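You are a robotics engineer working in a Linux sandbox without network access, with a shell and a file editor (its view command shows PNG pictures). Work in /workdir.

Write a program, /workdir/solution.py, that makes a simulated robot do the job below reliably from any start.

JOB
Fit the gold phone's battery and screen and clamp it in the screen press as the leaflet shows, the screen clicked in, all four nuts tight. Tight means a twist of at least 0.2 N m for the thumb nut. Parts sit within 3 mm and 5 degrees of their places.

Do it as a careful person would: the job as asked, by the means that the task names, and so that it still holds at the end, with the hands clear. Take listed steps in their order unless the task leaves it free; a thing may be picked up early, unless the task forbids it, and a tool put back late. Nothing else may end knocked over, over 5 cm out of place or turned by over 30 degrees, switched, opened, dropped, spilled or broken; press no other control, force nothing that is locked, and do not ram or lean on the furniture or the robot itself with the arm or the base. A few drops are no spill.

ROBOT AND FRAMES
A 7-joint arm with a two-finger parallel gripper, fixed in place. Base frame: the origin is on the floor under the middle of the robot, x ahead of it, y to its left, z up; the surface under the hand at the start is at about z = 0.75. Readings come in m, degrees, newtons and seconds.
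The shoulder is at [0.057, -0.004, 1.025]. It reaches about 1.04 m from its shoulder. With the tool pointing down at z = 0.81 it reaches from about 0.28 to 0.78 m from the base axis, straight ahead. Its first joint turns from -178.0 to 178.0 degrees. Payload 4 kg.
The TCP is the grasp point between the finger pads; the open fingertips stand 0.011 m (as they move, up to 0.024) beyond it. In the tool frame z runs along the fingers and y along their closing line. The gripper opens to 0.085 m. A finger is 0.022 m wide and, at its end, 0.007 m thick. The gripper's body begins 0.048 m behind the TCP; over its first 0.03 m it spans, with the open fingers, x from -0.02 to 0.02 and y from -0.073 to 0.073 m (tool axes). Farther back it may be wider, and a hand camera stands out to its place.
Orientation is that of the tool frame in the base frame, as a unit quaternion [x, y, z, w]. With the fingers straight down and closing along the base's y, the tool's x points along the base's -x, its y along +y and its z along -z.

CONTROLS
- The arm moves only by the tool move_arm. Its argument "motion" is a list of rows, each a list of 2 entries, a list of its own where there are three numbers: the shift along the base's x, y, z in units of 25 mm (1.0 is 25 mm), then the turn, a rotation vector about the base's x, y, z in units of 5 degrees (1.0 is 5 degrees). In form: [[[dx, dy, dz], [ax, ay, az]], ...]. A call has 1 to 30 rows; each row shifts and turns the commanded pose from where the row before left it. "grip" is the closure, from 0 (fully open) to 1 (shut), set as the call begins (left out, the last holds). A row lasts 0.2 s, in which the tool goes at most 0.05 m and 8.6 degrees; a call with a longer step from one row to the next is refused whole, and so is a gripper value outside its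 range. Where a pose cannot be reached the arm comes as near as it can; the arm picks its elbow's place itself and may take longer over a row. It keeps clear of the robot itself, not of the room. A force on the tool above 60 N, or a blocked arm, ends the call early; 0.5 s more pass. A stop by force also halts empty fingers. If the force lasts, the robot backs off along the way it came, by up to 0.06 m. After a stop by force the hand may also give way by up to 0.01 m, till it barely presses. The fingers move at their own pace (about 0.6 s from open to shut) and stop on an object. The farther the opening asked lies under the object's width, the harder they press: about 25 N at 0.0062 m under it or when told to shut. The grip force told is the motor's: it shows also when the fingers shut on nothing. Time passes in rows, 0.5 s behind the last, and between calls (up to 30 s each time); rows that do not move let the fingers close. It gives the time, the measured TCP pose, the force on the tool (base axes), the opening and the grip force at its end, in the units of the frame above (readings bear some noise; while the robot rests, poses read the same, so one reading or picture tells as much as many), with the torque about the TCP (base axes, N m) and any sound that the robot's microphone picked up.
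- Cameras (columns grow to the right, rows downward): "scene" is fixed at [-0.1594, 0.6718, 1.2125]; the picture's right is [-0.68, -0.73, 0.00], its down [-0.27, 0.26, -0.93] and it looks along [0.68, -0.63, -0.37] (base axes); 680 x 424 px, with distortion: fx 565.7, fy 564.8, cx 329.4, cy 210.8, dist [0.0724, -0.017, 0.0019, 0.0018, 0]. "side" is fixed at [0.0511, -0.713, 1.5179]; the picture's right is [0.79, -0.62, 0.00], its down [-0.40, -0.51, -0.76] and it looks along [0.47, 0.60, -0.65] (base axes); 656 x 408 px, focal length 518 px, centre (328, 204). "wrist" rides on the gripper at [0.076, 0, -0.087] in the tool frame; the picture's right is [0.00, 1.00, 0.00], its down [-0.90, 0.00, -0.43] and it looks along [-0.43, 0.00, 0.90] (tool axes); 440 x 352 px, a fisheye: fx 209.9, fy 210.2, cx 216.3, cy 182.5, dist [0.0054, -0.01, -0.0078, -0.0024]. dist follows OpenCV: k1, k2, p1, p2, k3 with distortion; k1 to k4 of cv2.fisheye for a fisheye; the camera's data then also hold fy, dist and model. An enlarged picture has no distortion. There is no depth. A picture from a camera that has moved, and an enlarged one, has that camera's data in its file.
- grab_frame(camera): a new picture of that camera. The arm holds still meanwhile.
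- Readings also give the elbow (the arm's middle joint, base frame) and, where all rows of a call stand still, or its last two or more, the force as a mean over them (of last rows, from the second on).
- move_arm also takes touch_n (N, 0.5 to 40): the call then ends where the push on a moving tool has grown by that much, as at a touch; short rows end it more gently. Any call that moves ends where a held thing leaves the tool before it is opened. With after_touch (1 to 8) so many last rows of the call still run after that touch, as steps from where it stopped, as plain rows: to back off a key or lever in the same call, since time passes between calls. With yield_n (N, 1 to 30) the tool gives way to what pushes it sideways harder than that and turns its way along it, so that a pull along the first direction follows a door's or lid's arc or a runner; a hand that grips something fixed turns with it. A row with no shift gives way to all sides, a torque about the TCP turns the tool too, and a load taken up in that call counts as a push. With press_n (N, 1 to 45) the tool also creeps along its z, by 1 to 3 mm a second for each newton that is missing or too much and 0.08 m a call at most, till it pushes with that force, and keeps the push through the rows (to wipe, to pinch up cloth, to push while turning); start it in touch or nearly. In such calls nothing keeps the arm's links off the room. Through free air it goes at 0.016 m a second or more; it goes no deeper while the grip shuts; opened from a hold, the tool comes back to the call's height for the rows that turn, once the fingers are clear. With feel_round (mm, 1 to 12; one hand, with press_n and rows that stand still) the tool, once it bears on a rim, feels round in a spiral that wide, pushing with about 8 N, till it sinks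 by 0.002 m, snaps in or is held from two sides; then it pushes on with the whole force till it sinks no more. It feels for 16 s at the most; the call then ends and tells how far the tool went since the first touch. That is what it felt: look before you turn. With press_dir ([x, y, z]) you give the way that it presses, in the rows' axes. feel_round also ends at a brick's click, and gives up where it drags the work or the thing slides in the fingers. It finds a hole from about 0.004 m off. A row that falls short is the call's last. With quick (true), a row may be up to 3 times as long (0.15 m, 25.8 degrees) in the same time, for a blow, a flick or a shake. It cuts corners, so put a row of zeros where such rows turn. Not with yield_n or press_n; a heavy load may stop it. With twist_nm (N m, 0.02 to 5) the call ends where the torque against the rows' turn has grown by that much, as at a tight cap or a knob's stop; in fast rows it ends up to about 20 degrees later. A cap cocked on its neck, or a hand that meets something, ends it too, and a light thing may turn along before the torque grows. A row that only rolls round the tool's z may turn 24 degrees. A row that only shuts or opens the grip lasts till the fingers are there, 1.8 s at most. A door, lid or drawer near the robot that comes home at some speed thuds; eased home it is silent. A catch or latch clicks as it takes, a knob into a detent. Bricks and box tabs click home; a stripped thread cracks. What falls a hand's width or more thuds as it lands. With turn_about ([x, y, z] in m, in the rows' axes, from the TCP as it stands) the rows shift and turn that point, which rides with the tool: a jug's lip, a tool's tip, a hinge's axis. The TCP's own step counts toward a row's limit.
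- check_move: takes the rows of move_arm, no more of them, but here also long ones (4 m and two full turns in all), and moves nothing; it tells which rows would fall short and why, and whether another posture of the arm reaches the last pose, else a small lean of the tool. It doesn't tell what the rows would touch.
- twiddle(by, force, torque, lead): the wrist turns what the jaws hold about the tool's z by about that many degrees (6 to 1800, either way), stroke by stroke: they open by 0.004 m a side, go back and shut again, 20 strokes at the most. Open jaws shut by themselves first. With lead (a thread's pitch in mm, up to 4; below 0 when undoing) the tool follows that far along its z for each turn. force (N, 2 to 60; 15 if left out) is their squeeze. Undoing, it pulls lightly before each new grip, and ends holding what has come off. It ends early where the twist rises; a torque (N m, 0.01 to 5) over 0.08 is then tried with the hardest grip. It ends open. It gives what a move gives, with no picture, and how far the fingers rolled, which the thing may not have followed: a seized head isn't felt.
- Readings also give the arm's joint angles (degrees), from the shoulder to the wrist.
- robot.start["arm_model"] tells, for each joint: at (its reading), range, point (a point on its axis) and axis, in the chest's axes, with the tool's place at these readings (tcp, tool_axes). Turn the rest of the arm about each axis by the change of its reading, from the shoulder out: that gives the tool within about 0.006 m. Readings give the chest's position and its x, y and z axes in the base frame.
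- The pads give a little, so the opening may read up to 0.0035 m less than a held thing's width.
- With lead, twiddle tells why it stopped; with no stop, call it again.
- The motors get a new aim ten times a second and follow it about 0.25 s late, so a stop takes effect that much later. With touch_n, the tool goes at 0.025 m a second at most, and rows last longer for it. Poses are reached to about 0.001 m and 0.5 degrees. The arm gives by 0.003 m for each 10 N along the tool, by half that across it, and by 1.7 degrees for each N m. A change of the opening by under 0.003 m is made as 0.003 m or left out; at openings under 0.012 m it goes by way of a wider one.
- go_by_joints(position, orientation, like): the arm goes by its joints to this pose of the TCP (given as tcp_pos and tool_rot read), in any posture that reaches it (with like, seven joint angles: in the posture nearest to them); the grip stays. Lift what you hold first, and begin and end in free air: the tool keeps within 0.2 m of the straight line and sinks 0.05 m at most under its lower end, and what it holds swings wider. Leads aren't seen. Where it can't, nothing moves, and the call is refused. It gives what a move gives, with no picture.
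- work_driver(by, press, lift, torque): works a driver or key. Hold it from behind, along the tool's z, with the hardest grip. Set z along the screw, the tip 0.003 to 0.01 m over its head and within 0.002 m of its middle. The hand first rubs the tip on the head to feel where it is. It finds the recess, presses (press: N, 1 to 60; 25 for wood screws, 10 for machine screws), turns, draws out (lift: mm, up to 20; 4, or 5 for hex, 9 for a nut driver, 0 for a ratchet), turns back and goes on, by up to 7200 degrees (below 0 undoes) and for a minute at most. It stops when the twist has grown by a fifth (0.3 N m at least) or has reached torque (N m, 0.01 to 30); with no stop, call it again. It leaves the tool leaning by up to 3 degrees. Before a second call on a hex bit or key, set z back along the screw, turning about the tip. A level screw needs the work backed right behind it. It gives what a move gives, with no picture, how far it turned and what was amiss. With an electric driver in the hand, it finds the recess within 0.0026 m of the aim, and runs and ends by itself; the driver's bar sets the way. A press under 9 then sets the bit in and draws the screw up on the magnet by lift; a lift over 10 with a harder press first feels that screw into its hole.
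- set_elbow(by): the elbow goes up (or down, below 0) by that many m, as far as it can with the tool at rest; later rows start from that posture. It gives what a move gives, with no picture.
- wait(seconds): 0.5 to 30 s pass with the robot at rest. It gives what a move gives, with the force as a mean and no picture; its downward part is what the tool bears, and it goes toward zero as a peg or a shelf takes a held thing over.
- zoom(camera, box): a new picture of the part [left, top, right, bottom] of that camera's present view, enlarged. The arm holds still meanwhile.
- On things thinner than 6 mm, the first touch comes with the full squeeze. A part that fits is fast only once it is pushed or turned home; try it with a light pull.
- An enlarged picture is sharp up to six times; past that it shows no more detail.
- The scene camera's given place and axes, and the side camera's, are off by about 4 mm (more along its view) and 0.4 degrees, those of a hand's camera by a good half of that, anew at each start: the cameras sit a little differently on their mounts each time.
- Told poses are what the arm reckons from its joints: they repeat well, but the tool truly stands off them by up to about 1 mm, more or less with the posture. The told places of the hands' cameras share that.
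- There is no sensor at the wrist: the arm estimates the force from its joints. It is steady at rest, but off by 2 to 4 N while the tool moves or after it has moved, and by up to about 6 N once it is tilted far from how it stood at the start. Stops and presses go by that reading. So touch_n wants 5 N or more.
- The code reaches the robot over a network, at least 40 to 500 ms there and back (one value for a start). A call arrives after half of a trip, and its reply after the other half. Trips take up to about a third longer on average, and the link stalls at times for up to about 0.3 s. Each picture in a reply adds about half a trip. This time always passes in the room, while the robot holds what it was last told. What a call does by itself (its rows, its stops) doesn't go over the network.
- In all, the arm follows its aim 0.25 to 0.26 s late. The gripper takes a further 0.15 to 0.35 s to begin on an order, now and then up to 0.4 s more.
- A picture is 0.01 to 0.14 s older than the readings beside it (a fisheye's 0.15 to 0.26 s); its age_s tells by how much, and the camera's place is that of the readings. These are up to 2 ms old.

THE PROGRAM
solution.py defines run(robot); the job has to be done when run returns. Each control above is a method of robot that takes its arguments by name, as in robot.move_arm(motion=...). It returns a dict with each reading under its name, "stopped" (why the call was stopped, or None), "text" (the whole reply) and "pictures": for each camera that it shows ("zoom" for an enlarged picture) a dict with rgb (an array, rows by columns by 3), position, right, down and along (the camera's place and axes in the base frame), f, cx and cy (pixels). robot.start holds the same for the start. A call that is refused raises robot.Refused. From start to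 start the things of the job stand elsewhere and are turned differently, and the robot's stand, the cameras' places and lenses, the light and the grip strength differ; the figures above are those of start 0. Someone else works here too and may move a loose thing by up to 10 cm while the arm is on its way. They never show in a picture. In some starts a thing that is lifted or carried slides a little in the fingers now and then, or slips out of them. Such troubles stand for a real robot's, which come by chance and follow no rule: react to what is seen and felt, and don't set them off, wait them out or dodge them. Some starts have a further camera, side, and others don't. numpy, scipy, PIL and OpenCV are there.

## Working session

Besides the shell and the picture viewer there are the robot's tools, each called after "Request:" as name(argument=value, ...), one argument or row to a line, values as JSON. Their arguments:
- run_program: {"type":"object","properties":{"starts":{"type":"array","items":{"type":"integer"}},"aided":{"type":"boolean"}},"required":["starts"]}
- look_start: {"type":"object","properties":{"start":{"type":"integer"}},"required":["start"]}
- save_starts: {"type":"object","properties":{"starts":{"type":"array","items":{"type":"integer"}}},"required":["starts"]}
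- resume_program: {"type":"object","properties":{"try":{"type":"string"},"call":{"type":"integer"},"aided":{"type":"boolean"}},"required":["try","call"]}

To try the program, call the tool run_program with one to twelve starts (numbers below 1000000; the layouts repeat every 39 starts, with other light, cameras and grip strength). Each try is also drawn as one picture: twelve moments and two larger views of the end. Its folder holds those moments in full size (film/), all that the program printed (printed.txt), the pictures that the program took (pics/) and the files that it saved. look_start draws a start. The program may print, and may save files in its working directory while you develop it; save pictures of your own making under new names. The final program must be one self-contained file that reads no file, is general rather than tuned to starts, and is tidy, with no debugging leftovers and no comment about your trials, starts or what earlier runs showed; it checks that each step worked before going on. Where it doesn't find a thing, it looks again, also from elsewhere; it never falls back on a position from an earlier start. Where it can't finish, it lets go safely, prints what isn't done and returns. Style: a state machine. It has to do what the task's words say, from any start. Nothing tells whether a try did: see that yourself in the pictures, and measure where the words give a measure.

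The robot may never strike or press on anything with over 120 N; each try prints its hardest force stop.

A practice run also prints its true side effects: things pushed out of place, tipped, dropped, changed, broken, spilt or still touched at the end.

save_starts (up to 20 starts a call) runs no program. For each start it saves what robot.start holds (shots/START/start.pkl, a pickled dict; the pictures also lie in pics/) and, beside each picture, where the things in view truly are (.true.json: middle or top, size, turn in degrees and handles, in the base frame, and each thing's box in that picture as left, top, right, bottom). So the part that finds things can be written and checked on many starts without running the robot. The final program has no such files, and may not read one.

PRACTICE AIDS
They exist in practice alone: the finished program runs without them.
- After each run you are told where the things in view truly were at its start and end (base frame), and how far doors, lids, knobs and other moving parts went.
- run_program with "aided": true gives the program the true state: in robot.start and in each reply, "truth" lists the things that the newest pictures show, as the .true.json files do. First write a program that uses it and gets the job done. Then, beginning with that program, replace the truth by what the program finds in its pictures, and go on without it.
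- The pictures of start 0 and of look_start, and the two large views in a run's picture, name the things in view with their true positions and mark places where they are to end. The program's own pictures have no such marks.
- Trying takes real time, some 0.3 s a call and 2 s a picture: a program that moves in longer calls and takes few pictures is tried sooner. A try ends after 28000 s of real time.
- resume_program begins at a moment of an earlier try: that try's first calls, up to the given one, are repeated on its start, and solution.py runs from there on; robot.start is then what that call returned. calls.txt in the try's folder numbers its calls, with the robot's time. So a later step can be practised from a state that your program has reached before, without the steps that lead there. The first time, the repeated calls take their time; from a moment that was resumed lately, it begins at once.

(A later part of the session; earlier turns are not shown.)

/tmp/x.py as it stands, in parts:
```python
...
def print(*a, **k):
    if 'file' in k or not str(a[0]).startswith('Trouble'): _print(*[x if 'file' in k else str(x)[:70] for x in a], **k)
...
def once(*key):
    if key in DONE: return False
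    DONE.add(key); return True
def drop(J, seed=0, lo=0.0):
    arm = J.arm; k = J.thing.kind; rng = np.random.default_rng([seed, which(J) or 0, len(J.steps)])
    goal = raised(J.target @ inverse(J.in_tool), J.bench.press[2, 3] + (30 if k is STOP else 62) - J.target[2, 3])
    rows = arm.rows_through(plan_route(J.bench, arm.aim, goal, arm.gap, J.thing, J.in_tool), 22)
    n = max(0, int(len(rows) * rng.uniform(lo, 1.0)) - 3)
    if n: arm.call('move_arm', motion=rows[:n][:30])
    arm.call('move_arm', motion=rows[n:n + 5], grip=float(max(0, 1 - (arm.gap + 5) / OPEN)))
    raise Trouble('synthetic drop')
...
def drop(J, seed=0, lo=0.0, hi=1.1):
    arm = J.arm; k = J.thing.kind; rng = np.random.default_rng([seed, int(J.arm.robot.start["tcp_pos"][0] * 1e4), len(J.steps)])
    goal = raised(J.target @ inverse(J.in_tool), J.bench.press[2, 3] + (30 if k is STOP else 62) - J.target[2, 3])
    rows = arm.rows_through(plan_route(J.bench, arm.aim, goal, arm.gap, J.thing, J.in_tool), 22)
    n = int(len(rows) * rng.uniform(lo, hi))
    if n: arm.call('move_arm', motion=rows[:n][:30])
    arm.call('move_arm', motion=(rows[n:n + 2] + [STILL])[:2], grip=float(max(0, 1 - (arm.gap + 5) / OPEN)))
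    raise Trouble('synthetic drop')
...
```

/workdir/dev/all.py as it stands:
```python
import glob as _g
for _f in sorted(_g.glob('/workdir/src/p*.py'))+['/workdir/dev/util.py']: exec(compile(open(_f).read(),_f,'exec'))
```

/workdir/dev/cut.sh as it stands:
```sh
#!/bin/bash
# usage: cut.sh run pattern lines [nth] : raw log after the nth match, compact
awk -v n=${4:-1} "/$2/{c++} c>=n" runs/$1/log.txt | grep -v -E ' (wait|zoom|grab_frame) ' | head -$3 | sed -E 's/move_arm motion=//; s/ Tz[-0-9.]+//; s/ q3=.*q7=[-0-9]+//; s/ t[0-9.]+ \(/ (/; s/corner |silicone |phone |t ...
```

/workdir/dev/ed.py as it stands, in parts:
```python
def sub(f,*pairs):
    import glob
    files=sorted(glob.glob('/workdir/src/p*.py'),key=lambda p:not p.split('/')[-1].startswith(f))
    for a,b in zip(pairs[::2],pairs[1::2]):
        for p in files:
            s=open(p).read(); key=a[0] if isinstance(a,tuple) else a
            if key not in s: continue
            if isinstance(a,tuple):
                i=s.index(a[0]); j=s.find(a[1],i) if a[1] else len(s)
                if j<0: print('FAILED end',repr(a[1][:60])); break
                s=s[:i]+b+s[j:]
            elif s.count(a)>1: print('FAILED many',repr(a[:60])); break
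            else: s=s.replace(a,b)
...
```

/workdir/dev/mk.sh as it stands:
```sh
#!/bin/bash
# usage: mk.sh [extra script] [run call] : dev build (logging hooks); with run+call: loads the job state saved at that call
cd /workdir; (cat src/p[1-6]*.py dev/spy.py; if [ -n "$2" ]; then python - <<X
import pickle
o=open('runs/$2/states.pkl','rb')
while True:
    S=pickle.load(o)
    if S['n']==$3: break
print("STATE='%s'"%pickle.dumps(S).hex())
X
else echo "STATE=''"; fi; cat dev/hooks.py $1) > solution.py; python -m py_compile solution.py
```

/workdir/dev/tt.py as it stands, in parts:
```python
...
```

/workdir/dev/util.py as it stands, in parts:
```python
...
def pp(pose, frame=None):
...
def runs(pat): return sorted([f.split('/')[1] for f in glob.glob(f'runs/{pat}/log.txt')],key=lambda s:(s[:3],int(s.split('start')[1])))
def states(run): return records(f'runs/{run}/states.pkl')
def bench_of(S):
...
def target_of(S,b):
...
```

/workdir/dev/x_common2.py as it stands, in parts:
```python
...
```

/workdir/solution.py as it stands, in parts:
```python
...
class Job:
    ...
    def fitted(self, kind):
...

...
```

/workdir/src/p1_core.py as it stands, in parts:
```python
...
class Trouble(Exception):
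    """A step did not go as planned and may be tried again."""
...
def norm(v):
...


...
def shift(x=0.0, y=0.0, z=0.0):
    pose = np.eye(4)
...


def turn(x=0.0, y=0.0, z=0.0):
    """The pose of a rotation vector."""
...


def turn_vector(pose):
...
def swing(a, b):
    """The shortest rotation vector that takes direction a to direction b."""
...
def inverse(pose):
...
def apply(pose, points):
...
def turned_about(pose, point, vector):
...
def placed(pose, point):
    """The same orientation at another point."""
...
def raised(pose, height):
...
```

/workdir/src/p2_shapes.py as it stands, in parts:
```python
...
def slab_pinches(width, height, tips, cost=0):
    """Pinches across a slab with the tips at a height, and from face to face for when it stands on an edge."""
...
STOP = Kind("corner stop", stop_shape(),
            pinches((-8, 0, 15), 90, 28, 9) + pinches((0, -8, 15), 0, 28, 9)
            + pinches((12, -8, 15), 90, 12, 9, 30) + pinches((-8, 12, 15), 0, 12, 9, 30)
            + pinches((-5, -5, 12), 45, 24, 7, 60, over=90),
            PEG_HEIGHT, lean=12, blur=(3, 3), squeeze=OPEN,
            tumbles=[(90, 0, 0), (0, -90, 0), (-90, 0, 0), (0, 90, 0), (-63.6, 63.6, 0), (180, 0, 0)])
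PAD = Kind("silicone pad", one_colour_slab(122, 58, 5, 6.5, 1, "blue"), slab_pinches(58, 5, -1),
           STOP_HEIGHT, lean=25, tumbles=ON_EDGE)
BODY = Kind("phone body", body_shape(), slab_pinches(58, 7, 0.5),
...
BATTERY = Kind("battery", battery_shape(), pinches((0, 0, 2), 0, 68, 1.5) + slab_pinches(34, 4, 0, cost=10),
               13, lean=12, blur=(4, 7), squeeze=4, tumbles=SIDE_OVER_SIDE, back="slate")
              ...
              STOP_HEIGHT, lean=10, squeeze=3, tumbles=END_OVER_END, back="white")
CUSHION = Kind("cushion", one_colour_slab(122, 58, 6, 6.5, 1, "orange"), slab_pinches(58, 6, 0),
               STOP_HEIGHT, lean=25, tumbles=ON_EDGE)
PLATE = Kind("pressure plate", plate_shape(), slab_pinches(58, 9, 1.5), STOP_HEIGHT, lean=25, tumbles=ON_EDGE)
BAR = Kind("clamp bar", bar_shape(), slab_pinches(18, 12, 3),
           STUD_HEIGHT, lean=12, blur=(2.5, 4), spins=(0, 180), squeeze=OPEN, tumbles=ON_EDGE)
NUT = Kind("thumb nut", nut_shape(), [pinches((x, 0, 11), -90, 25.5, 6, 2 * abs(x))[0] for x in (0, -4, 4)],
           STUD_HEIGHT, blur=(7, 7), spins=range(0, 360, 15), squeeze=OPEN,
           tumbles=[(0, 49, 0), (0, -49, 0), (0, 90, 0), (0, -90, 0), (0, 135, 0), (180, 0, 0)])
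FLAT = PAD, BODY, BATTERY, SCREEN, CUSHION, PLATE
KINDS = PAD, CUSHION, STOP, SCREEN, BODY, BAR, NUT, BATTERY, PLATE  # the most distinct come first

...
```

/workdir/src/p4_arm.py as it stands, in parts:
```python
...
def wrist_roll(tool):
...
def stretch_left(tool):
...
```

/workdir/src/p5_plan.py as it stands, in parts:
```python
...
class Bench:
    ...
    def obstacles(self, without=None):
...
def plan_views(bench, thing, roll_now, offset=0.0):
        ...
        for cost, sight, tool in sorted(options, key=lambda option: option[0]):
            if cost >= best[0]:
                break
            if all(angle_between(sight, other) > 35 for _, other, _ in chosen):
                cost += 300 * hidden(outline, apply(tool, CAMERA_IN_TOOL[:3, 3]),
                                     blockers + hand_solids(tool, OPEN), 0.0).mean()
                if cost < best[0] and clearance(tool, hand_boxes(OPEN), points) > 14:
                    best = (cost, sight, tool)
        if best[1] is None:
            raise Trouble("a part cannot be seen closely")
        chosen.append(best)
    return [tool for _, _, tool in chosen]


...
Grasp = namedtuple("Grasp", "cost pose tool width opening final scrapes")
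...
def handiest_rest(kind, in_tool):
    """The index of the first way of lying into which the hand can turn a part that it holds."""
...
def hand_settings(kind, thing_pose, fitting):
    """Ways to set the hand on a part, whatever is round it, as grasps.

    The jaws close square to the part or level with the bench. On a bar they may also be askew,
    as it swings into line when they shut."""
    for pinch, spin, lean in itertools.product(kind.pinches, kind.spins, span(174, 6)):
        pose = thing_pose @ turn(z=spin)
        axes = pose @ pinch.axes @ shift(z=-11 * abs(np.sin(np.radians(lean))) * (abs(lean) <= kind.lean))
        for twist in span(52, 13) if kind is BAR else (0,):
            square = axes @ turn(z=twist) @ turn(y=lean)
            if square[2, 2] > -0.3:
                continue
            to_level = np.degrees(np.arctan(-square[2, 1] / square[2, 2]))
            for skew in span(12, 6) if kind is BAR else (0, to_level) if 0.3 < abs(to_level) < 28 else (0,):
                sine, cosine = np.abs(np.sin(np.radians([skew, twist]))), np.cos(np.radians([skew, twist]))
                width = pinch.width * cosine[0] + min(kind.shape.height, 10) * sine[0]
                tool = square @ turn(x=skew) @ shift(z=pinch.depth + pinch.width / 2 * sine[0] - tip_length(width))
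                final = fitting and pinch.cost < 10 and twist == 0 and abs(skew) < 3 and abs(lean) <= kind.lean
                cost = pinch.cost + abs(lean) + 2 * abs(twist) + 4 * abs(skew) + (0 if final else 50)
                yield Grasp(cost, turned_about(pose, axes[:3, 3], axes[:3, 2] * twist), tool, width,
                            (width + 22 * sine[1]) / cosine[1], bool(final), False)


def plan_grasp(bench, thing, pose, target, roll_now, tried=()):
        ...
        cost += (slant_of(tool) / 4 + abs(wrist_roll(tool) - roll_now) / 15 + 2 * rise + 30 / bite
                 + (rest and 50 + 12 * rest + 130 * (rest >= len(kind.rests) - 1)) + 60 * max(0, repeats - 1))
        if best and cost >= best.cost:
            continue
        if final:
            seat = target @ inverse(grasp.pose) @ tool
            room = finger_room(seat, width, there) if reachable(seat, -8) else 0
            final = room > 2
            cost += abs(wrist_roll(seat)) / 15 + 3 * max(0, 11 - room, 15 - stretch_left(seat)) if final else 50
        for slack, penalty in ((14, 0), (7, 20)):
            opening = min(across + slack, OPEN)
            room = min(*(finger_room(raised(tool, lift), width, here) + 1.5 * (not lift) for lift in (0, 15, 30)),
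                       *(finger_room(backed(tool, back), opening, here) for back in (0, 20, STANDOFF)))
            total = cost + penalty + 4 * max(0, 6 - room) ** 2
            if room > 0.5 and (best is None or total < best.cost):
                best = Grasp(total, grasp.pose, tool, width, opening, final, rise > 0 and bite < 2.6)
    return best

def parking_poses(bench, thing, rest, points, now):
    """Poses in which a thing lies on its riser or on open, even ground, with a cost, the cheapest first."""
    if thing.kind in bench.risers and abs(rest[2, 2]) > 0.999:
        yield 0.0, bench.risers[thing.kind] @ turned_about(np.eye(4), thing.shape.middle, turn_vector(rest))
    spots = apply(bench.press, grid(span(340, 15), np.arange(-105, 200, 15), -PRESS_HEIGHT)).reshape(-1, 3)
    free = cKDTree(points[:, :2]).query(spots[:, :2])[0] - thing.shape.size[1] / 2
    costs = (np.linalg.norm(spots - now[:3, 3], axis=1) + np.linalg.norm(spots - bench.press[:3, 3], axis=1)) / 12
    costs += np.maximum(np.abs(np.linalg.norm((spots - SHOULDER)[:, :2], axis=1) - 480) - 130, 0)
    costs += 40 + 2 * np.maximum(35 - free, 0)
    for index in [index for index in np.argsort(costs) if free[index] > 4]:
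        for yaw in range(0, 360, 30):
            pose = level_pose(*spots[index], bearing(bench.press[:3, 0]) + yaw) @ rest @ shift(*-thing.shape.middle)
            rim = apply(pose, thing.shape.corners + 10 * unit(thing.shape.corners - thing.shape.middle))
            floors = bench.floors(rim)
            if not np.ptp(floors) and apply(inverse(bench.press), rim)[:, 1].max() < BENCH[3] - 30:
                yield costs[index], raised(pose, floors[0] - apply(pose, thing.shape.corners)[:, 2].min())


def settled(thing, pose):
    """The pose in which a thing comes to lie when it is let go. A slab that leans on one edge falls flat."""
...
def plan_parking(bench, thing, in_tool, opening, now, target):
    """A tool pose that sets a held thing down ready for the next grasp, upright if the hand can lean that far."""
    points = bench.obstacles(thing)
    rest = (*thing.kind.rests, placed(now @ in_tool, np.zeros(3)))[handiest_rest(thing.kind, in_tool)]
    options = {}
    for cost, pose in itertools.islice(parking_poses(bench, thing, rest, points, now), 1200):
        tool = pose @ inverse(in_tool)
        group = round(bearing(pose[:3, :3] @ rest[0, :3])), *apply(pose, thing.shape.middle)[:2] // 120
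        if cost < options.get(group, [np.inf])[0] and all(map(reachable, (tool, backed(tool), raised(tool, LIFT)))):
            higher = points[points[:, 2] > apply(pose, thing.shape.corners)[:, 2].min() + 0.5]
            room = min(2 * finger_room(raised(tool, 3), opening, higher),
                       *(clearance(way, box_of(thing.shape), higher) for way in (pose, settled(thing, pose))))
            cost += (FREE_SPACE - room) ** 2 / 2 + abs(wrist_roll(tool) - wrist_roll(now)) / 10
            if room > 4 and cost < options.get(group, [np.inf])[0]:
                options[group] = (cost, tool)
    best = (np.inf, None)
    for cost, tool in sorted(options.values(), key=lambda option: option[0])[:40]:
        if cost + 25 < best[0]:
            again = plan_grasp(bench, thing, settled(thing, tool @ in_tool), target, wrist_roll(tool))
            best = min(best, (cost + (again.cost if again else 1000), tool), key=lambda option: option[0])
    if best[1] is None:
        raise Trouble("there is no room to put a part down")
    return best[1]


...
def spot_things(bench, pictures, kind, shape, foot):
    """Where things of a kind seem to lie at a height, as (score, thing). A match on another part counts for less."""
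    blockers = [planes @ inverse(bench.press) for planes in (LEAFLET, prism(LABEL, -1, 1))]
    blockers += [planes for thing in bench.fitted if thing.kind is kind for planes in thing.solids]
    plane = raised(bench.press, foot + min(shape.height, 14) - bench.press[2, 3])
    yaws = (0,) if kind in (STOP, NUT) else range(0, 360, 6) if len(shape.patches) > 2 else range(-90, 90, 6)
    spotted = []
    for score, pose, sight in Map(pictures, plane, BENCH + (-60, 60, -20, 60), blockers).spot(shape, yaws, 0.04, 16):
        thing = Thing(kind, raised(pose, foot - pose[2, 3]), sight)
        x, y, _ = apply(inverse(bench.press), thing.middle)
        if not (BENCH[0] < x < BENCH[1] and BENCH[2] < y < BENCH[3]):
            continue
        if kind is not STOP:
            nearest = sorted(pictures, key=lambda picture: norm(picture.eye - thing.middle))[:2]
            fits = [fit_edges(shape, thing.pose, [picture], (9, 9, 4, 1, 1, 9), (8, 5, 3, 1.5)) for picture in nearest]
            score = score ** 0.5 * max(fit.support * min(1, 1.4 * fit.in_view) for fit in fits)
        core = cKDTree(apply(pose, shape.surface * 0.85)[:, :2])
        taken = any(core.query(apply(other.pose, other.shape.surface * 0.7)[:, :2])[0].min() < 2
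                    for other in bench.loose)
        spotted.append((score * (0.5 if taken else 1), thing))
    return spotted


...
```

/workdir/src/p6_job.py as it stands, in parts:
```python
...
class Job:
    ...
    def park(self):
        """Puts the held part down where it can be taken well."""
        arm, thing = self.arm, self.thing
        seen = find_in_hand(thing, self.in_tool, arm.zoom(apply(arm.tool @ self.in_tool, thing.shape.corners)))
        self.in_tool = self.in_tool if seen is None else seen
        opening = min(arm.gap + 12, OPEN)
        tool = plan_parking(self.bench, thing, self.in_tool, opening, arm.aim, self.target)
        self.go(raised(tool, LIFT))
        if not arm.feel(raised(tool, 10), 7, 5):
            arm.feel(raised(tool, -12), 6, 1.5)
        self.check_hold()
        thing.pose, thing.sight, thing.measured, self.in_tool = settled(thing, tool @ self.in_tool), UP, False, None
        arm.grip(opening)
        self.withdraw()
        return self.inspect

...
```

```bash
cd /workdir && export OMP_NUM_THREADS=1 && grep -n -A6 "^def swing\|^def placed\|^def turned_about" src/p1_core.py && cat > /tmp/e.py <<'E'
exec(open('dev/ed.py').read())
sub('p5', """    if thing.kind in bench.risers and abs(rest[2, 2]) > 0.999:
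        yield 0.0, bench.risers[thing.kind] @ turned_about(np.eye(4), thing.shape.middle, turn_vector(rest))
""", """    for yaw in (0, 180) if thing.kind in bench.risers and abs(rest[2, 2]) > 0.7 else ():
        riser = bench.risers[thing.kind]
        pose = riser @ turn(z=yaw) @ rest
        foot = np.r_[apply(settled(thing, pose), thing.shape.middle)[:2], apply(pose, thing.shape.corners)[:, 2].min()]
        yield 0.0, shift(*riser[:3, 3] - foot) @ pose
""")
sub('p5', '''    """A tool pose that sets a held thing down ready for the next grasp, upright if the hand can lean that far."""
    points = bench.obstacles(thing)
    rest = (*thing.kind.rests, placed(now @ in_tool, np.zeros(3)))[handiest_rest(thing.kind, in_tool)]
''', '''    """A tool pose that sets a held thing down ready for the next grasp, or None.

    It is set upright if the hand can lean that far. A flat part that is held askew is set on its lower edge."""
    points, handiest, closing = bench.obstacles(thing), handiest_rest(thing.kind, in_tool), in_tool[1, :3]
    rest = (*thing.kind.rests, placed(now @ in_tool, np.zeros(3)))[handiest]
    if thing.kind in FLAT and not handiest:
        rest = turn(*swing(closing, closing * (1, 1, 0)))
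''')
sub('p5', """    if best[1] is None:
        raise Trouble("there is no room to put a part down")
    return best[1]
""", """    return best[1]
""")
sub('p6', '''        """Puts the held part down where it can be taken well."""
''', '''        """Puts the held part down where it can be taken well, or else back where it was taken."""
''', ("""        tool = plan_parking(self.bench, thing, self.in_tool, opening, arm.aim, self.target)
""", """        tool = plan_parking(self.bench, thing, self.in_tool, opening, arm.aim, self.target)
        tool = self.grasp.tool if tool is None else tool
"""))
E
python /tmp/e.py; cat > dev/g6.py <<'E'
# replay plan_parking at logged park states of flats/bars
exec(open('dev/all.py').read())
for run in runs(sys.argv[1]):
    last=None
    for S in states(run):
        if S['state']!='park' or last=='recover' and run=='024_start92': last=S['state']; continue
        last=S['state']; b,th=bench_of(S); it=S['in_tool']
        if th.kind not in FLAT: continue
        g=Grasp(*S['grasp']); t=plan_parking(b,th,it,min(85,g.width+12),raised(g.tool,40),target_of(S,b))
        if t is None or abs(it[1,2])>0.05: print(run[1:3]+'s'+run[9:],S['n'],th.kind.name[-4:],handiest_rest(th.kind,it),'NONE' if t is None else pp(t@it,b.press)+' '+pp(settled(th,t@it),b.risers[th.kind]))
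E
python dev/g6.py '02[234]*' 2>&1 | head -40
```

```text
69:def swing(a, b):
70-    """The shortest rotation vector that takes direction a to direction b."""
71-    return unit(np.cross(a, b)) * angle_between(a, b)
72-
73-
74-def level_pose(x, y, z, yaw):
75-    return shift(x, y, z) @ turn(z=yaw)
--
91:def turned_about(pose, point, vector):
92-    return shift(*point) @ turn(*vector) @ shift(*-np.asarray(point)) @ pose
93-
94-
95:def placed(pose, point):
96-    """The same orientation at another point."""
97-    return shift(*(point - pose[:3, 3])) @ pose
98-
99-
100-def raised(pose, height):
101-    return shift(z=height) @ pose
23s41 382  pad 2 (15 163.3 5.1|-42 0 0) (-195 79.9 -11|0 0 0)
23s58 411  pad 0 (210 78.8 9.7|25.4 0 180) (0 0 0|0 0 180)
24s92 308  pad 0 (210 81 9.4|-26.5 0 0) (0 0 0|0 0 0)
```

```bash
cd /workdir && export OMP_NUM_THREADS=1 && W=120 dev/cut.sh 024_start88 '== carry fit pressure' 75 | grep -E 'HAND|POSE|touch_n|SEAT|==' | head -32; echo; W=120 dev/cut.sh 024_start81 '== carry fit silicone' 75 | grep -E 'HAND|POSE|touch_n|SEAT|feel_r' | head -18
```

```text
== carry fit plate [11]
  HAND plate (-0.7 0 0|0 0 0)
== insert fit plate [11]
  SEAT (0.1 0 40.1|0 0 0)
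#560 6 touch_n=6 (-0.3 0.5 40.2|-0.2 0 0.1) F[-1,-2.6,1.2] g58.1/30.7  
== release fit plate [11]
== inspect fit plate [11]
  POSE plate prior (0 0 19.5|0 0 0) -> (0.8 0.5 19.6|0 0 -179.8) 0.75 1.00 1.1s
== plan fit plate [11]
== pick fit plate [11]
#576 9 touch_n=8 (1.5 0.5 39.6|0 0.2 -179.5) F[-0.7,1.5,2.1] g72.4/0  
== carry fit plate [11]
  HAND plate (-1.1 0 0|0 0 0)
== insert fit plate [11]
  SEAT (0.6 0 40.2|0 0 0)
#599 6 touch_n=6 (0.1 0 40.5|0 0.3 -0.4) F[-0.6,-1,-0.5] g58.1/30.3  
== release fit plate [11]
== inspect fit plate [11]
  POSE plate prior (0 0 19.5|0 0 0) -> (0.7 0.2 19.7|0 0 179.6) 0.76 1.00 1.2s
== plan fit plate [11]
== pick fit plate [11]
#616 9 touch_n=8 (0.8 0.7 40.3|0 0.2 -0.2) F[-2,-0.5,1.1] g72.4/0  
== carry fit plate [11]
  HAND plate (0 0 0|0 0 0)
== insert fit plate [11]
  SEAT (-0.1 0 41|0 0 180)
#639 6 touch_n=6 (0 -0.2 41.1|0 0 -179.9) F[0.6,0.3,0.1] g58.1/29.7  
== release fit plate [11]
== inspect fit plate [11]
  POSE plate prior (0 0 19.5|0 0 0) -> (0.6 -0.4 20.1|0 0 -0.6) 0.78 1.00 0.5s
== locate fit bar [12]
== inspect fit bar [12]

  HAND pad (-0.1 0 0|0 0 0.1)
  SEAT (0.7 0 18.5|0 0 179.9)
#253 19 touch_n=6 (0.4 -0.4 39.7|-0.1 -0.1 179.8) F[-0.6,-1.4,1.8] g58.1/32.4 STOP: 8: TOUCH 
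  HAND pad (0 0 0|0 0 0.1)
  SEAT (0.7 0 18.5|0 0 179.9)
#269 19 touch_n=6 (0.6 0.1 20.2|-0.2 -0.1 179.8) F[0,-1.9,1.6] g58.1/32.6  
  POSE pad prior (0 0 0|0 0 0) -> (0.1 -0.1 0.1|0 0 -0.2) 0.84 0.78 0.4s
  POSE body prior (216.2 -6.3 -2.7|0 0 6) -> (215.9 0.9 -2.5|0 0 0.6) 0.81 1.00 0.7s
#294 9 touch_n=8 (215.1 1.3 16.2|0.1 0.1 -179.2) F[-0.5,-0.5,1.9] g72/0  
  HAND body (1.3 0 0|0 0 0.3)
  SEAT (-2.1 0 24.9|0 0 179.7)
#307 16 touch_n=6 (-2.7 -0.5 43.1|0.1 -0.2 179.7) F[0.2,-0.6,1.3] g58.1/26.8 STOP: 8: TOUCH 
  HAND body (-1.6 0 0|0 0 0.1)
  SEAT (-0.5 0 24.9|0 0 179.6)
#320 16 touch_n=6 (-1 -0.2 25.4|-0.1 -0.2 179.7) F[-0.8,1.2,2] g58.1/27.4  
  POSE body prior (0 0 5|0 0 0) -> (-0.5 -0.4 6|0 0 -0.4) 0.85 0.90 0.8s
  POSE battery prior (218.1 -81.9 6.3|0 0 0) -> (216.5 -80.9 -2.9|0 0 0.4) 0.72 1.00 2.5s
```

```bash
cd /workdir && export OMP_NUM_THREADS=1 && cat dev/v11.py; for s in 48 78 79 80 81 82 84 85 88 89 92 96; do grep -m9 SPOT runs/024_start$s/log.txt | grep -E 'nut|battery' | sed -E 's/  SPOT (thumb )?//' | cut -c1-100 | tr '\n' ' ' | cut -c1-165; echo; done | grep .
```

```text
# survey replay for a kind: score of true vs best false
exec(open('dev/all.py').read())
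from multiprocessing import Pool
cv2.setNumThreads(1)
K=sys.argv[2]; R=[]
for run in runs(sys.argv[1]):
    F=fits(run); last=None; seen=set()
    for i,r in enumerate(F):
        if r['tag']!='survey': continue
        T=[t for _,_,rep in records(f'runs/{run}/replies.pkl')[r['n']-22:r['n']] for t in (lambda T:T['things'] if isinstance(T,dict) else T)(rep.get('truth') or []) if t['name']==TRUE[K] and 'centre' in t] if len(seen)<9 else []
        if T and (key:=tuple(np.round(T[-1]['centre'],2))) not in seen: seen.add(key); r['c']=np.array(T[-1]['centre'])*1000; R.append(r)
def one(i):
    r=R[i]; b,_=bench_at(r); k=globals()[K]; b.loose=[t for t in b.loose if t.kind is not k]; P=pics(r)
    S=[s for look in [(k.shape,RISER_Z),(k.shape,784)]+[(k.back,RISER_Z)]*bool(k.back) for s in spot_things(b,P,k,*look)]; near=lambda t:norm((t.middle-r['c'])[:2])<35
    f=max([s for s in S if not near(s[1])]+[(0,None)],key=lambda s:s[0])
    return f"s{r['run'][9:]}{apply(inverse(r['press']),r['c']).round().astype(int)}{max([s for s,t in S if near(t)]+[0]):.2f}/{f[0]:.2f}".replace('0.','.').replace('  ',' ').replace('  ',' ')
with Pool(2) as p: print(K,' '.join(p.map(one,range(len(R)),1)))
nut 0.86@250,184 0.79@-18,-102 0.72@340,-16 0.51@248,-164 0.13@236,-94 0.11@224,-10 battery 0.85@210,-94 0.10@-44,-128 0.10@10,-82 0.10@-54,-100 0.09@282,-154 0.09@2
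nut 0.86@282,-68 0.69@-48,108 0.49@366,6 0.44@344,204 0.09@224,-8 0.08@236,-94 battery 0.80@210,-94 0.12@362,40 0.11@308,206 0.08@358,172 0.07@-80,90 0.07@-18,90 
nut 0.76@98,186 0.60@312,-40 0.49@92,-82 0.37@114,-6 0.13@236,-94 0.08@224,-6 battery 0.82@210,-92 0.11@110,30 0.11@102,152 0.10@110,-112 0.08@60,-72 0.08@64,-102 
nut 0.54@214,212 0.46@358,80 0.44@346,206 0.42@286,-166 0.17@236,-92 0.09@224,-10 battery 0.81@210,-92 0.14@362,114 0.12@180,208 0.12@254,-150 0.10@358,172 0.07@254,
nut 0.71@70,-106 0.41@352,-100 0.37@102,168 0.18@242,-82 0.12@-260,80 0.06@-258,40 battery 0.39@216,-82 0.12@86,206 0.10@356,-134 0.10@108,134 0.09@78,142 0.08@36,-1
nut 0.81@286,-126 0.59@244,198 0.57@26,146 0.38@348,118 0.11@236,-94 0.09@224,-6 battery 0.81@210,-94 0.08@360,152 0.08@276,212 0.07@262,-152 0.07@210,206 0.07@12,11
nut 0.68@86,122 0.61@154,142 0.58@312,214 0.36@118,-86 0.15@236,-94 0.08@-258,90 battery 0.80@210,-94 0.13@276,212 0.10@56,140 0.09@118,-120 0.09@110,146 0.08@102,-5
nut 0.69@380,148 0.60@312,206 0.50@60,-94 0.36@116,-16 0.16@236,-92 0.08@182,-8 battery 0.81@210,-94 0.16@278,208 0.12@346,202 0.08@92,-80 0.08@366,116 0.07@30,-110 
nut 0.80@224,176 0.76@284,-116 0.50@22,160 0.40@360,-82 0.12@242,-94 0.08@178,-26 battery 0.76@210,-94 0.09@226,210 0.09@252,198 0.08@262,-144 0.08@24,196 0.07@6,130
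nut 0.82@254,140 0.58@146,162 0.56@356,0 0.39@286,-164 0.16@244,-86 0.08@200,-26 battery 0.78@218,-84 0.10@252,-154 0.07@134,196 0.07@114,176 0.06@118,140 0.06@318,-
nut 0.69@380,172 0.54@334,198 0.43@356,124 0.15@236,-92 0.07@182,-20 0.07@224,-8 battery 0.40@210,-92 0.25@364,-26 0.11@362,204 0.08@242,-134 0.08@354,88 0.07@350,16
nut 0.54@-26,124 0.53@58,160 0.45@112,-12 0.43@344,-18 0.11@236,-94 0.08@224,-6 battery 0.85@210,-94 0.09@42,126 0.08@360,-50 0.08@94,166 0.08@6,140 0.07@98,-46 
```

```bash
cd /workdir && export OMP_NUM_THREADS=1 && cat > /tmp/d.py <<'E'
import glob,re,collections
N={'stop':4,'nut':4,'bar':2}; D=collections.defaultdict(list); Fa=collections.defaultdict(list)
for f in glob.glob('runs/02[234]*/log.txt'):
    seen=set()
    for l in open(f):
        m=re.match(r'  SPOT (?:\w+ )?([a-z]+) (.*)',l)
        if m and m[1] not in seen:
            seen.add(m[1]); s=[float(x.split('@')[0]) for x in m[2].split()]+[0]*5; n=N.get(m[1],1); D[m[1]].append(s[n-1]); Fa[m[1]].append(s[n])
for k in D: print(k,sorted(D[k])[:7],'next',sorted(Fa[k])[-4:])
E
python /tmp/d.py; python dev/tt.py 024s92 nut 30 | cut -c1-250;  python dev/tt.py 024s81 nut 30 | cut -c1-250
```

```text
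pad [0.54, 0.81, 0.81, 0.82, 0.86, 0.91, 0.95] next [0.23, 0.23, 0.24, 0.25]
cushion [0.95, 0.95, 0.95, 0.95, 0.96, 0.96, 0.96] next [0.21, 0.21, 0.22, 0.23]
stop [0.88, 0.9, 0.9, 0.9, 0.9, 0.93, 0.93] next [0.35, 0.35, 0.35, 0.37]
screen [0.55, 0.56, 0.62, 0.64, 0.64, 0.67, 0.67] next [0.1, 0.11, 0.11, 0.12]
body [0.38, 0.41, 0.49, 0.52, 0.54, 0.54, 0.54] next [0.14, 0.15, 0.16, 0.18]
bar [0.15, 0.18, 0.19, 0.26, 0.27, 0.3, 0.52] next [0.22, 0.23, 0.29, 0.35]
nut [0.15, 0.15, 0.18, 0.21, 0.28, 0.34, 0.35] next [0.17, 0.17, 0.17, 0.18]
battery [0.39, 0.4, 0.41, 0.41, 0.75, 0.76, 0.76] next [0.16, 0.16, 0.2, 0.25]
plate [0.85, 0.85, 0.85, 0.88, 0.89, 0.89, 0.9] next [0.47, 0.47, 0.48, 0.49]
30 zoom T None  nut[353.3 124.1 -4.5]y-89t17 nut[379.3 173.1 -6.5]y-169t0 nut[365.4 10.1 -6.5]y175t0 nut[332.3 198.1 -6.5]y9t0
30 wait T [ 0.02 -0.13 -0.05]  nut[ 69.3 -103.2  -6.7]y-94t0 nut[101.5 169.9 -6.7]y-16t0 nut[350.3 -96.4 -3.7]y-162t0 nut[113.  6.9 -6.7]y-90t0
```

```bash
cd /workdir && export OMP_NUM_THREADS=1 && grep -n "len(shape.patches)" src/*.py; cat > /tmp/e.py <<'E'
exec(open('dev/ed.py').read())
sub('p5', """        spotted.append((score * (0.5 if taken else 1), thing))
""", """        if score > 0.25 or not taken:
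            spotted.append((score * (0.5 if taken else 1), thing))
""", ("""    yaws = (0,) if kind in (STOP, NUT) else range(0, 360, 6) if len(shape.patches) > 2 else range(-90, 90, 6)
""", """    yaws = (0,) if kind in (STOP, NUT) else np.arange(0, 360 / len(kind.spins), 6) - 90
"""), ("""            cost += abs(wrist_roll(seat)) / 15 + 3 * max(0, 11 - room, 15 - stretch_left(seat)) if final else 50
""", """            turning = abs(wrist_roll(seat)) / 15 + norm(turn_vector(seat @ inverse(tool))) / 12
            cost += turning + 3 * max(0, 11 - room, 15 - stretch_left(seat)) if final else 60
"""), ("abs(skew) + (0 if final else 50)", "abs(skew) + (0 if final else 60)"))
sub('p2', "BAR, NUT, BATTERY, PLATE  #", "BAR, BATTERY, NUT, PLATE  #",
 ("""slab_pinches(58, 5, -1),
           STOP_HEIGHT, lean=25, tumbles""", """slab_pinches(58, 5, -1),
           STOP_HEIGHT, lean=25, spins=(0, 180), tumbles"""),
 ("""slab_pinches(58, 6, 0),
               STOP_HEIGHT, lean=25, tumbles""", """slab_pinches(58, 6, 0),
               STOP_HEIGHT, lean=25, spins=(0, 180), tumbles"""),
 ("""slab_pinches(58, 9, 1.5), STOP_HEIGHT, lean=25, tumbles""", """slab_pinches(58, 9, 1.5),
             STOP_HEIGHT, lean=25, spins=(0, 180), tumbles"""))
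E
python /tmp/e.py; python dev/names.py; grep -n -A22 "^def likely_poses" src/p3_vision.py; python dev/g1.py 0 20 | cut -c1-170
```

```text
src/p5_plan.py:404:    yaws = (0,) if kind in (STOP, NUT) else range(0, 360, 6) if len(shape.patches) > 2 else range(-90, 90, 6)
FAILED end '    yaws = (0,) if kind in (STOP, NUT) else np.arange(0, 360'
FAILED end 'slab_pinches(58, 5, -1),\n           STOP_HEIGHT, lean=25, sp'
undefined ['refusal', 'trouble']
unused ['__init__', '_'] []
long []
174:def likely_poses(shape, middle, pictures):
175-    """Rough poses of a slab near a point, in which the pictures show its colours and its outline."""
176-    inner, outer = (np.linspace(corners, np.roll(corners, 1, 0), 8)[1:-1].reshape(-1, 3)
177-                    for corners in (ring(slab(*shape.size[:2] + grown), shape.middle[2]) for grown in (-7, 7)))
178-    layers = [[cv2.blur(image, (7, 7)) for image in (p.rgb, *(likeness(p.rgb, colour) for colour, _ in shape.swatches))]
179-              for p in pictures]
180-
181-    def rotations(states):
182-        return Rotation.from_euler("xyz", states[:, 3:], degrees=True).as_matrix()
183-
184-    def rate(states):
185-        turns, score = rotations(states).transpose(0, 2, 1), 1.0
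186-        for picture, (rgb, *likenesses) in zip(pictures, layers):
187-            pixels = [picture.project((points - shape.middle) @ turns + states[:, None, :3])
188-                      for points in (inner, outer, *(points[::2] for _, points in shape.swatches))]
189-            step = np.linalg.norm(picture.sample(pixels[0], rgb) - picture.sample(pixels[1], rgb), axis=-1)
190-            for where, value in zip(pixels[1:], [step / (step + 25), *map(picture.sample, pixels[2:], likenesses)]):
191-                score = score * np.where(picture.contains(where), value, 0.4).mean(1)
192-        return score
193-
194-    random = np.random.default_rng(0)
195-    states = np.r_[middle, 0, 0, 0] + random.normal(size=(6000, 6)) * (22, 22, 14, 12, 12, 360)
196-    for count, scale in ((300, 8), (200, 6), (120, 5), (70, 4), (40, 3), (24, 3), (14, 2), (14, 1.5)):
0 11s 
1 11s stop r564 c63F
2 23s bar r814 c161>9F | nut r748 c69>11F
3 21s bar r817 c78>8F | nut r522 c66F
4 21s bar r763 c121>8F
5 22s bar r791 c107>6F | nut r826 c83>10F
6 23s stop r816 c84>10F | bar r809 c160>9F
7 23s bar r876 c119>9F | nut r726 c61>10F
8 11s 
9 24s bar r776 c118>9F | nut r757 c87>10F
10 34s stop r714 c99>12F | bar r751 c82>24F | bar r827 c125>8F
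11 33s stop r625 c74>13F | bar r737 c84>10F | bar r861 c91>8F
12 36s bar r783 c121>10F | bar r894 c198>8F
13 24s bar r773 c91>24F | nut r839 c136>11F | nut r750 c68>11F
14 10s 
15 21s bar r758 c91>8F
16 25s bar r605 c92>24F | nut r675 c72>11F
17 20s bar r850 c97>10F
18 11s 
19 12s nut r807 c94>11F
```

```bash
cd /workdir && export OMP_NUM_THREADS=1 && diff -r src src_old6 | grep -c '^<'; grep -c "score > 0.25\|BAR, BATTERY, NUT" src/p5_plan.py src/p2_shapes.py; cat > /tmp/e.py <<'E'
exec(open('dev/ed.py').read())
sub('p5', """        spotted.append((score * (0.5 if taken else 1), thing))
""", """        if score > 0.25 or not taken:
            spotted.append((score * (0.5 if taken else 1), thing))
""", """    yaws = (0,) if kind in (STOP, NUT) else range(0, 360, 6) if len(shape.patches) > 2 else range(-90, 90, 6)
""", """    yaws = (0,) if kind in (STOP, NUT) else np.arange(0, 360 / len(kind.spins), 6) - 90
""", """            cost += abs(wrist_roll(seat)) / 15 + 3 * max(0, 11 - room, 15 - stretch_left(seat)) if final else 50
""", """            turning = abs(wrist_roll(seat)) / 15 + norm(turn_vector(seat @ inverse(tool))) / 12
            cost += turning + 3 * max(0, 11 - room, 15 - stretch_left(seat)) if final else 60
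""", "abs(skew) + (0 if final else 50)", "abs(skew) + (0 if final else 60)")
sub('p2', "BAR, NUT, BATTERY, PLATE  #", "BAR, BATTERY, NUT, PLATE  #",
 """slab_pinches(58, 5, -1),
           STOP_HEIGHT, lean=25, tumbles""", """slab_pinches(58, 5, -1),
           STOP_HEIGHT, lean=25, spins=(0, 180), tumbles""",
 """slab_pinches(58, 6, 0),
               STOP_HEIGHT, lean=25, tumbles""", """slab_pinches(58, 6, 0),
               STOP_HEIGHT, lean=25, spins=(0, 180), tumbles""",
 """slab_pinches(58, 9, 1.5), STOP_HEIGHT, lean=25, tumbles""", """slab_pinches(58, 9, 1.5),
             STOP_HEIGHT, lean=25, spins=(0, 180), tumbles""")
E
python /tmp/e.py; python dev/names.py; (python dev/g1.py 0 10 > /tmp/a.txt & python dev/g1.py 10 20 > /tmp/b.txt; wait; cat /tmp/a.txt /tmp/b.txt | grep -v 's $' | cut -c1-170)
```

```text
16
src/p5_plan.py:1
src/p2_shapes.py:1
FAILED 'BAR, NUT, BATTERY, PLATE  #'Traceback (most recent call last):
  File "/workdir/dev/names.py", line 4, in <module>
    t=ast.parse(src)
    return compile(source, filename, mode, flags,
                   _feature_version=feature_version, optimize=optimize)
  File "<unknown>", line 1439
    spotted.append((score * (0.5 if taken else 1), thing))
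    ^^^^^^^
IndentationError: expected an indented block after 'if' statement on line 1438
Traceback (most recent call last):
  File "/workdir/dev/g1.py", line 1, in <module>
    exec(open('dev/all.py').read())
    ~~~~^^^^^^^^^^^^^^^^^^^^^^^^^^^
  File "<string>", line 2, in <module>
  File "/workdir/src/p5_plan.py", line 421
    spotted.append((score * (0.5 if taken else 1), thing))
    ^^^^^^^
IndentationError: expected an indented block after 'if' statement on line 420
Traceback (most recent call last):
  File "/workdir/dev/g1.py", line 1, in <module>
    exec(open('dev/all.py').read())
    ~~~~^^^^^^^^^^^^^^^^^^^^^^^^^^^
  File "<string>", line 2, in <module>
  File "/workdir/src/p5_plan.py", line 421
    spotted.append((score * (0.5 if taken else 1), thing))
    ^^^^^^^
IndentationError: expected an indented block after 'if' statement on line 420
```

```bash
cd /workdir && export OMP_NUM_THREADS=1 && sed -n 417,422p src/p5_plan.py; sed -i '420d' src/p5_plan.py; sed -n 419,421p src/p5_plan.py; python dev/names.py; (python dev/g1.py 0 10 > /tmp/a.txt & python dev/g1.py 10 20 > /tmp/b.txt; wait; cat /tmp/a.txt /tmp/b.txt | grep -v 's $' | cut -c1-170)
```

```text
        taken = any(core.query(apply(other.pose, other.shape.surface * 0.7)[:, :2])[0].min() < 2
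                    for other in bench.loose)
        if score > 0.25 or not taken:
            if score > 0.25 or not taken:
            spotted.append((score * (0.5 if taken else 1), thing))
    return spotted
        if score > 0.25 or not taken:
            spotted.append((score * (0.5 if taken else 1), thing))
    return spotted
undefined ['refusal', 'trouble']
unused ['_', '__init__'] []
long []
1 19s stop r564 c66F
2 34s bar r814 c171>16F | nut r748 c79>16F
3 25s bar r817 c88>16F | nut r522 c68F
4 23s bar r763 c131>16F
5 25s bar r791 c117>6F | nut r826 c93>16F
6 24s stop r816 c94>17F | bar r809 c170>16F
7 24s bar r876 c129>16F | nut r726 c71>19F
9 26s bar r776 c128>16F | nut r757 c97>18F
10 48s stop r714 c109>17F | bar r751 c92>16F | bar r827 c135>16F
11 42s stop r625 c84>25F | bar r737 c94>16F | bar r861 c101>16F
12 37s bar r783 c131>16F | bar r894 c208>16F
13 35s stop r668 c62>24F | bar r773 c101>13F | nut r839 c146>18F | nut r750 c78>18F
15 23s bar r758 c101>16F
16 28s bar r605 c102>31F | nut r675 c82>16F
17 23s bar r850 c107>15F
19 15s nut r807 c104>18F
```

```bash
cd /workdir && export OMP_NUM_THREADS=1 && sed -i 's/if final else 60/if final else 65/' src/p5_plan.py && cat > dev/x5.py <<'E'
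CAP = 3600
MOST_ATTEMPTS = 24
def TRIAL(J, name, w):
    k = J.thing and J.thing.kind
    if name == 'carry' and (k is not STOP or len(J.fitted(STOP)) == 2) and once('drop', len(J.steps)): drop(J, 11, 0.55, 1.1)
    if name == 'run_down':
        if len(J.fitted(NUT)) > 3: print('far enough'); raise SystemExit
        return J.step_done
E
cat dev/x_common.py dev/x_common2.py dev/x5.py > /tmp/x.py; dev/mk.sh /tmp/x.py; python -c "import ast;ast.parse(open('solution.py').read())"
```

```text
(no output)
```

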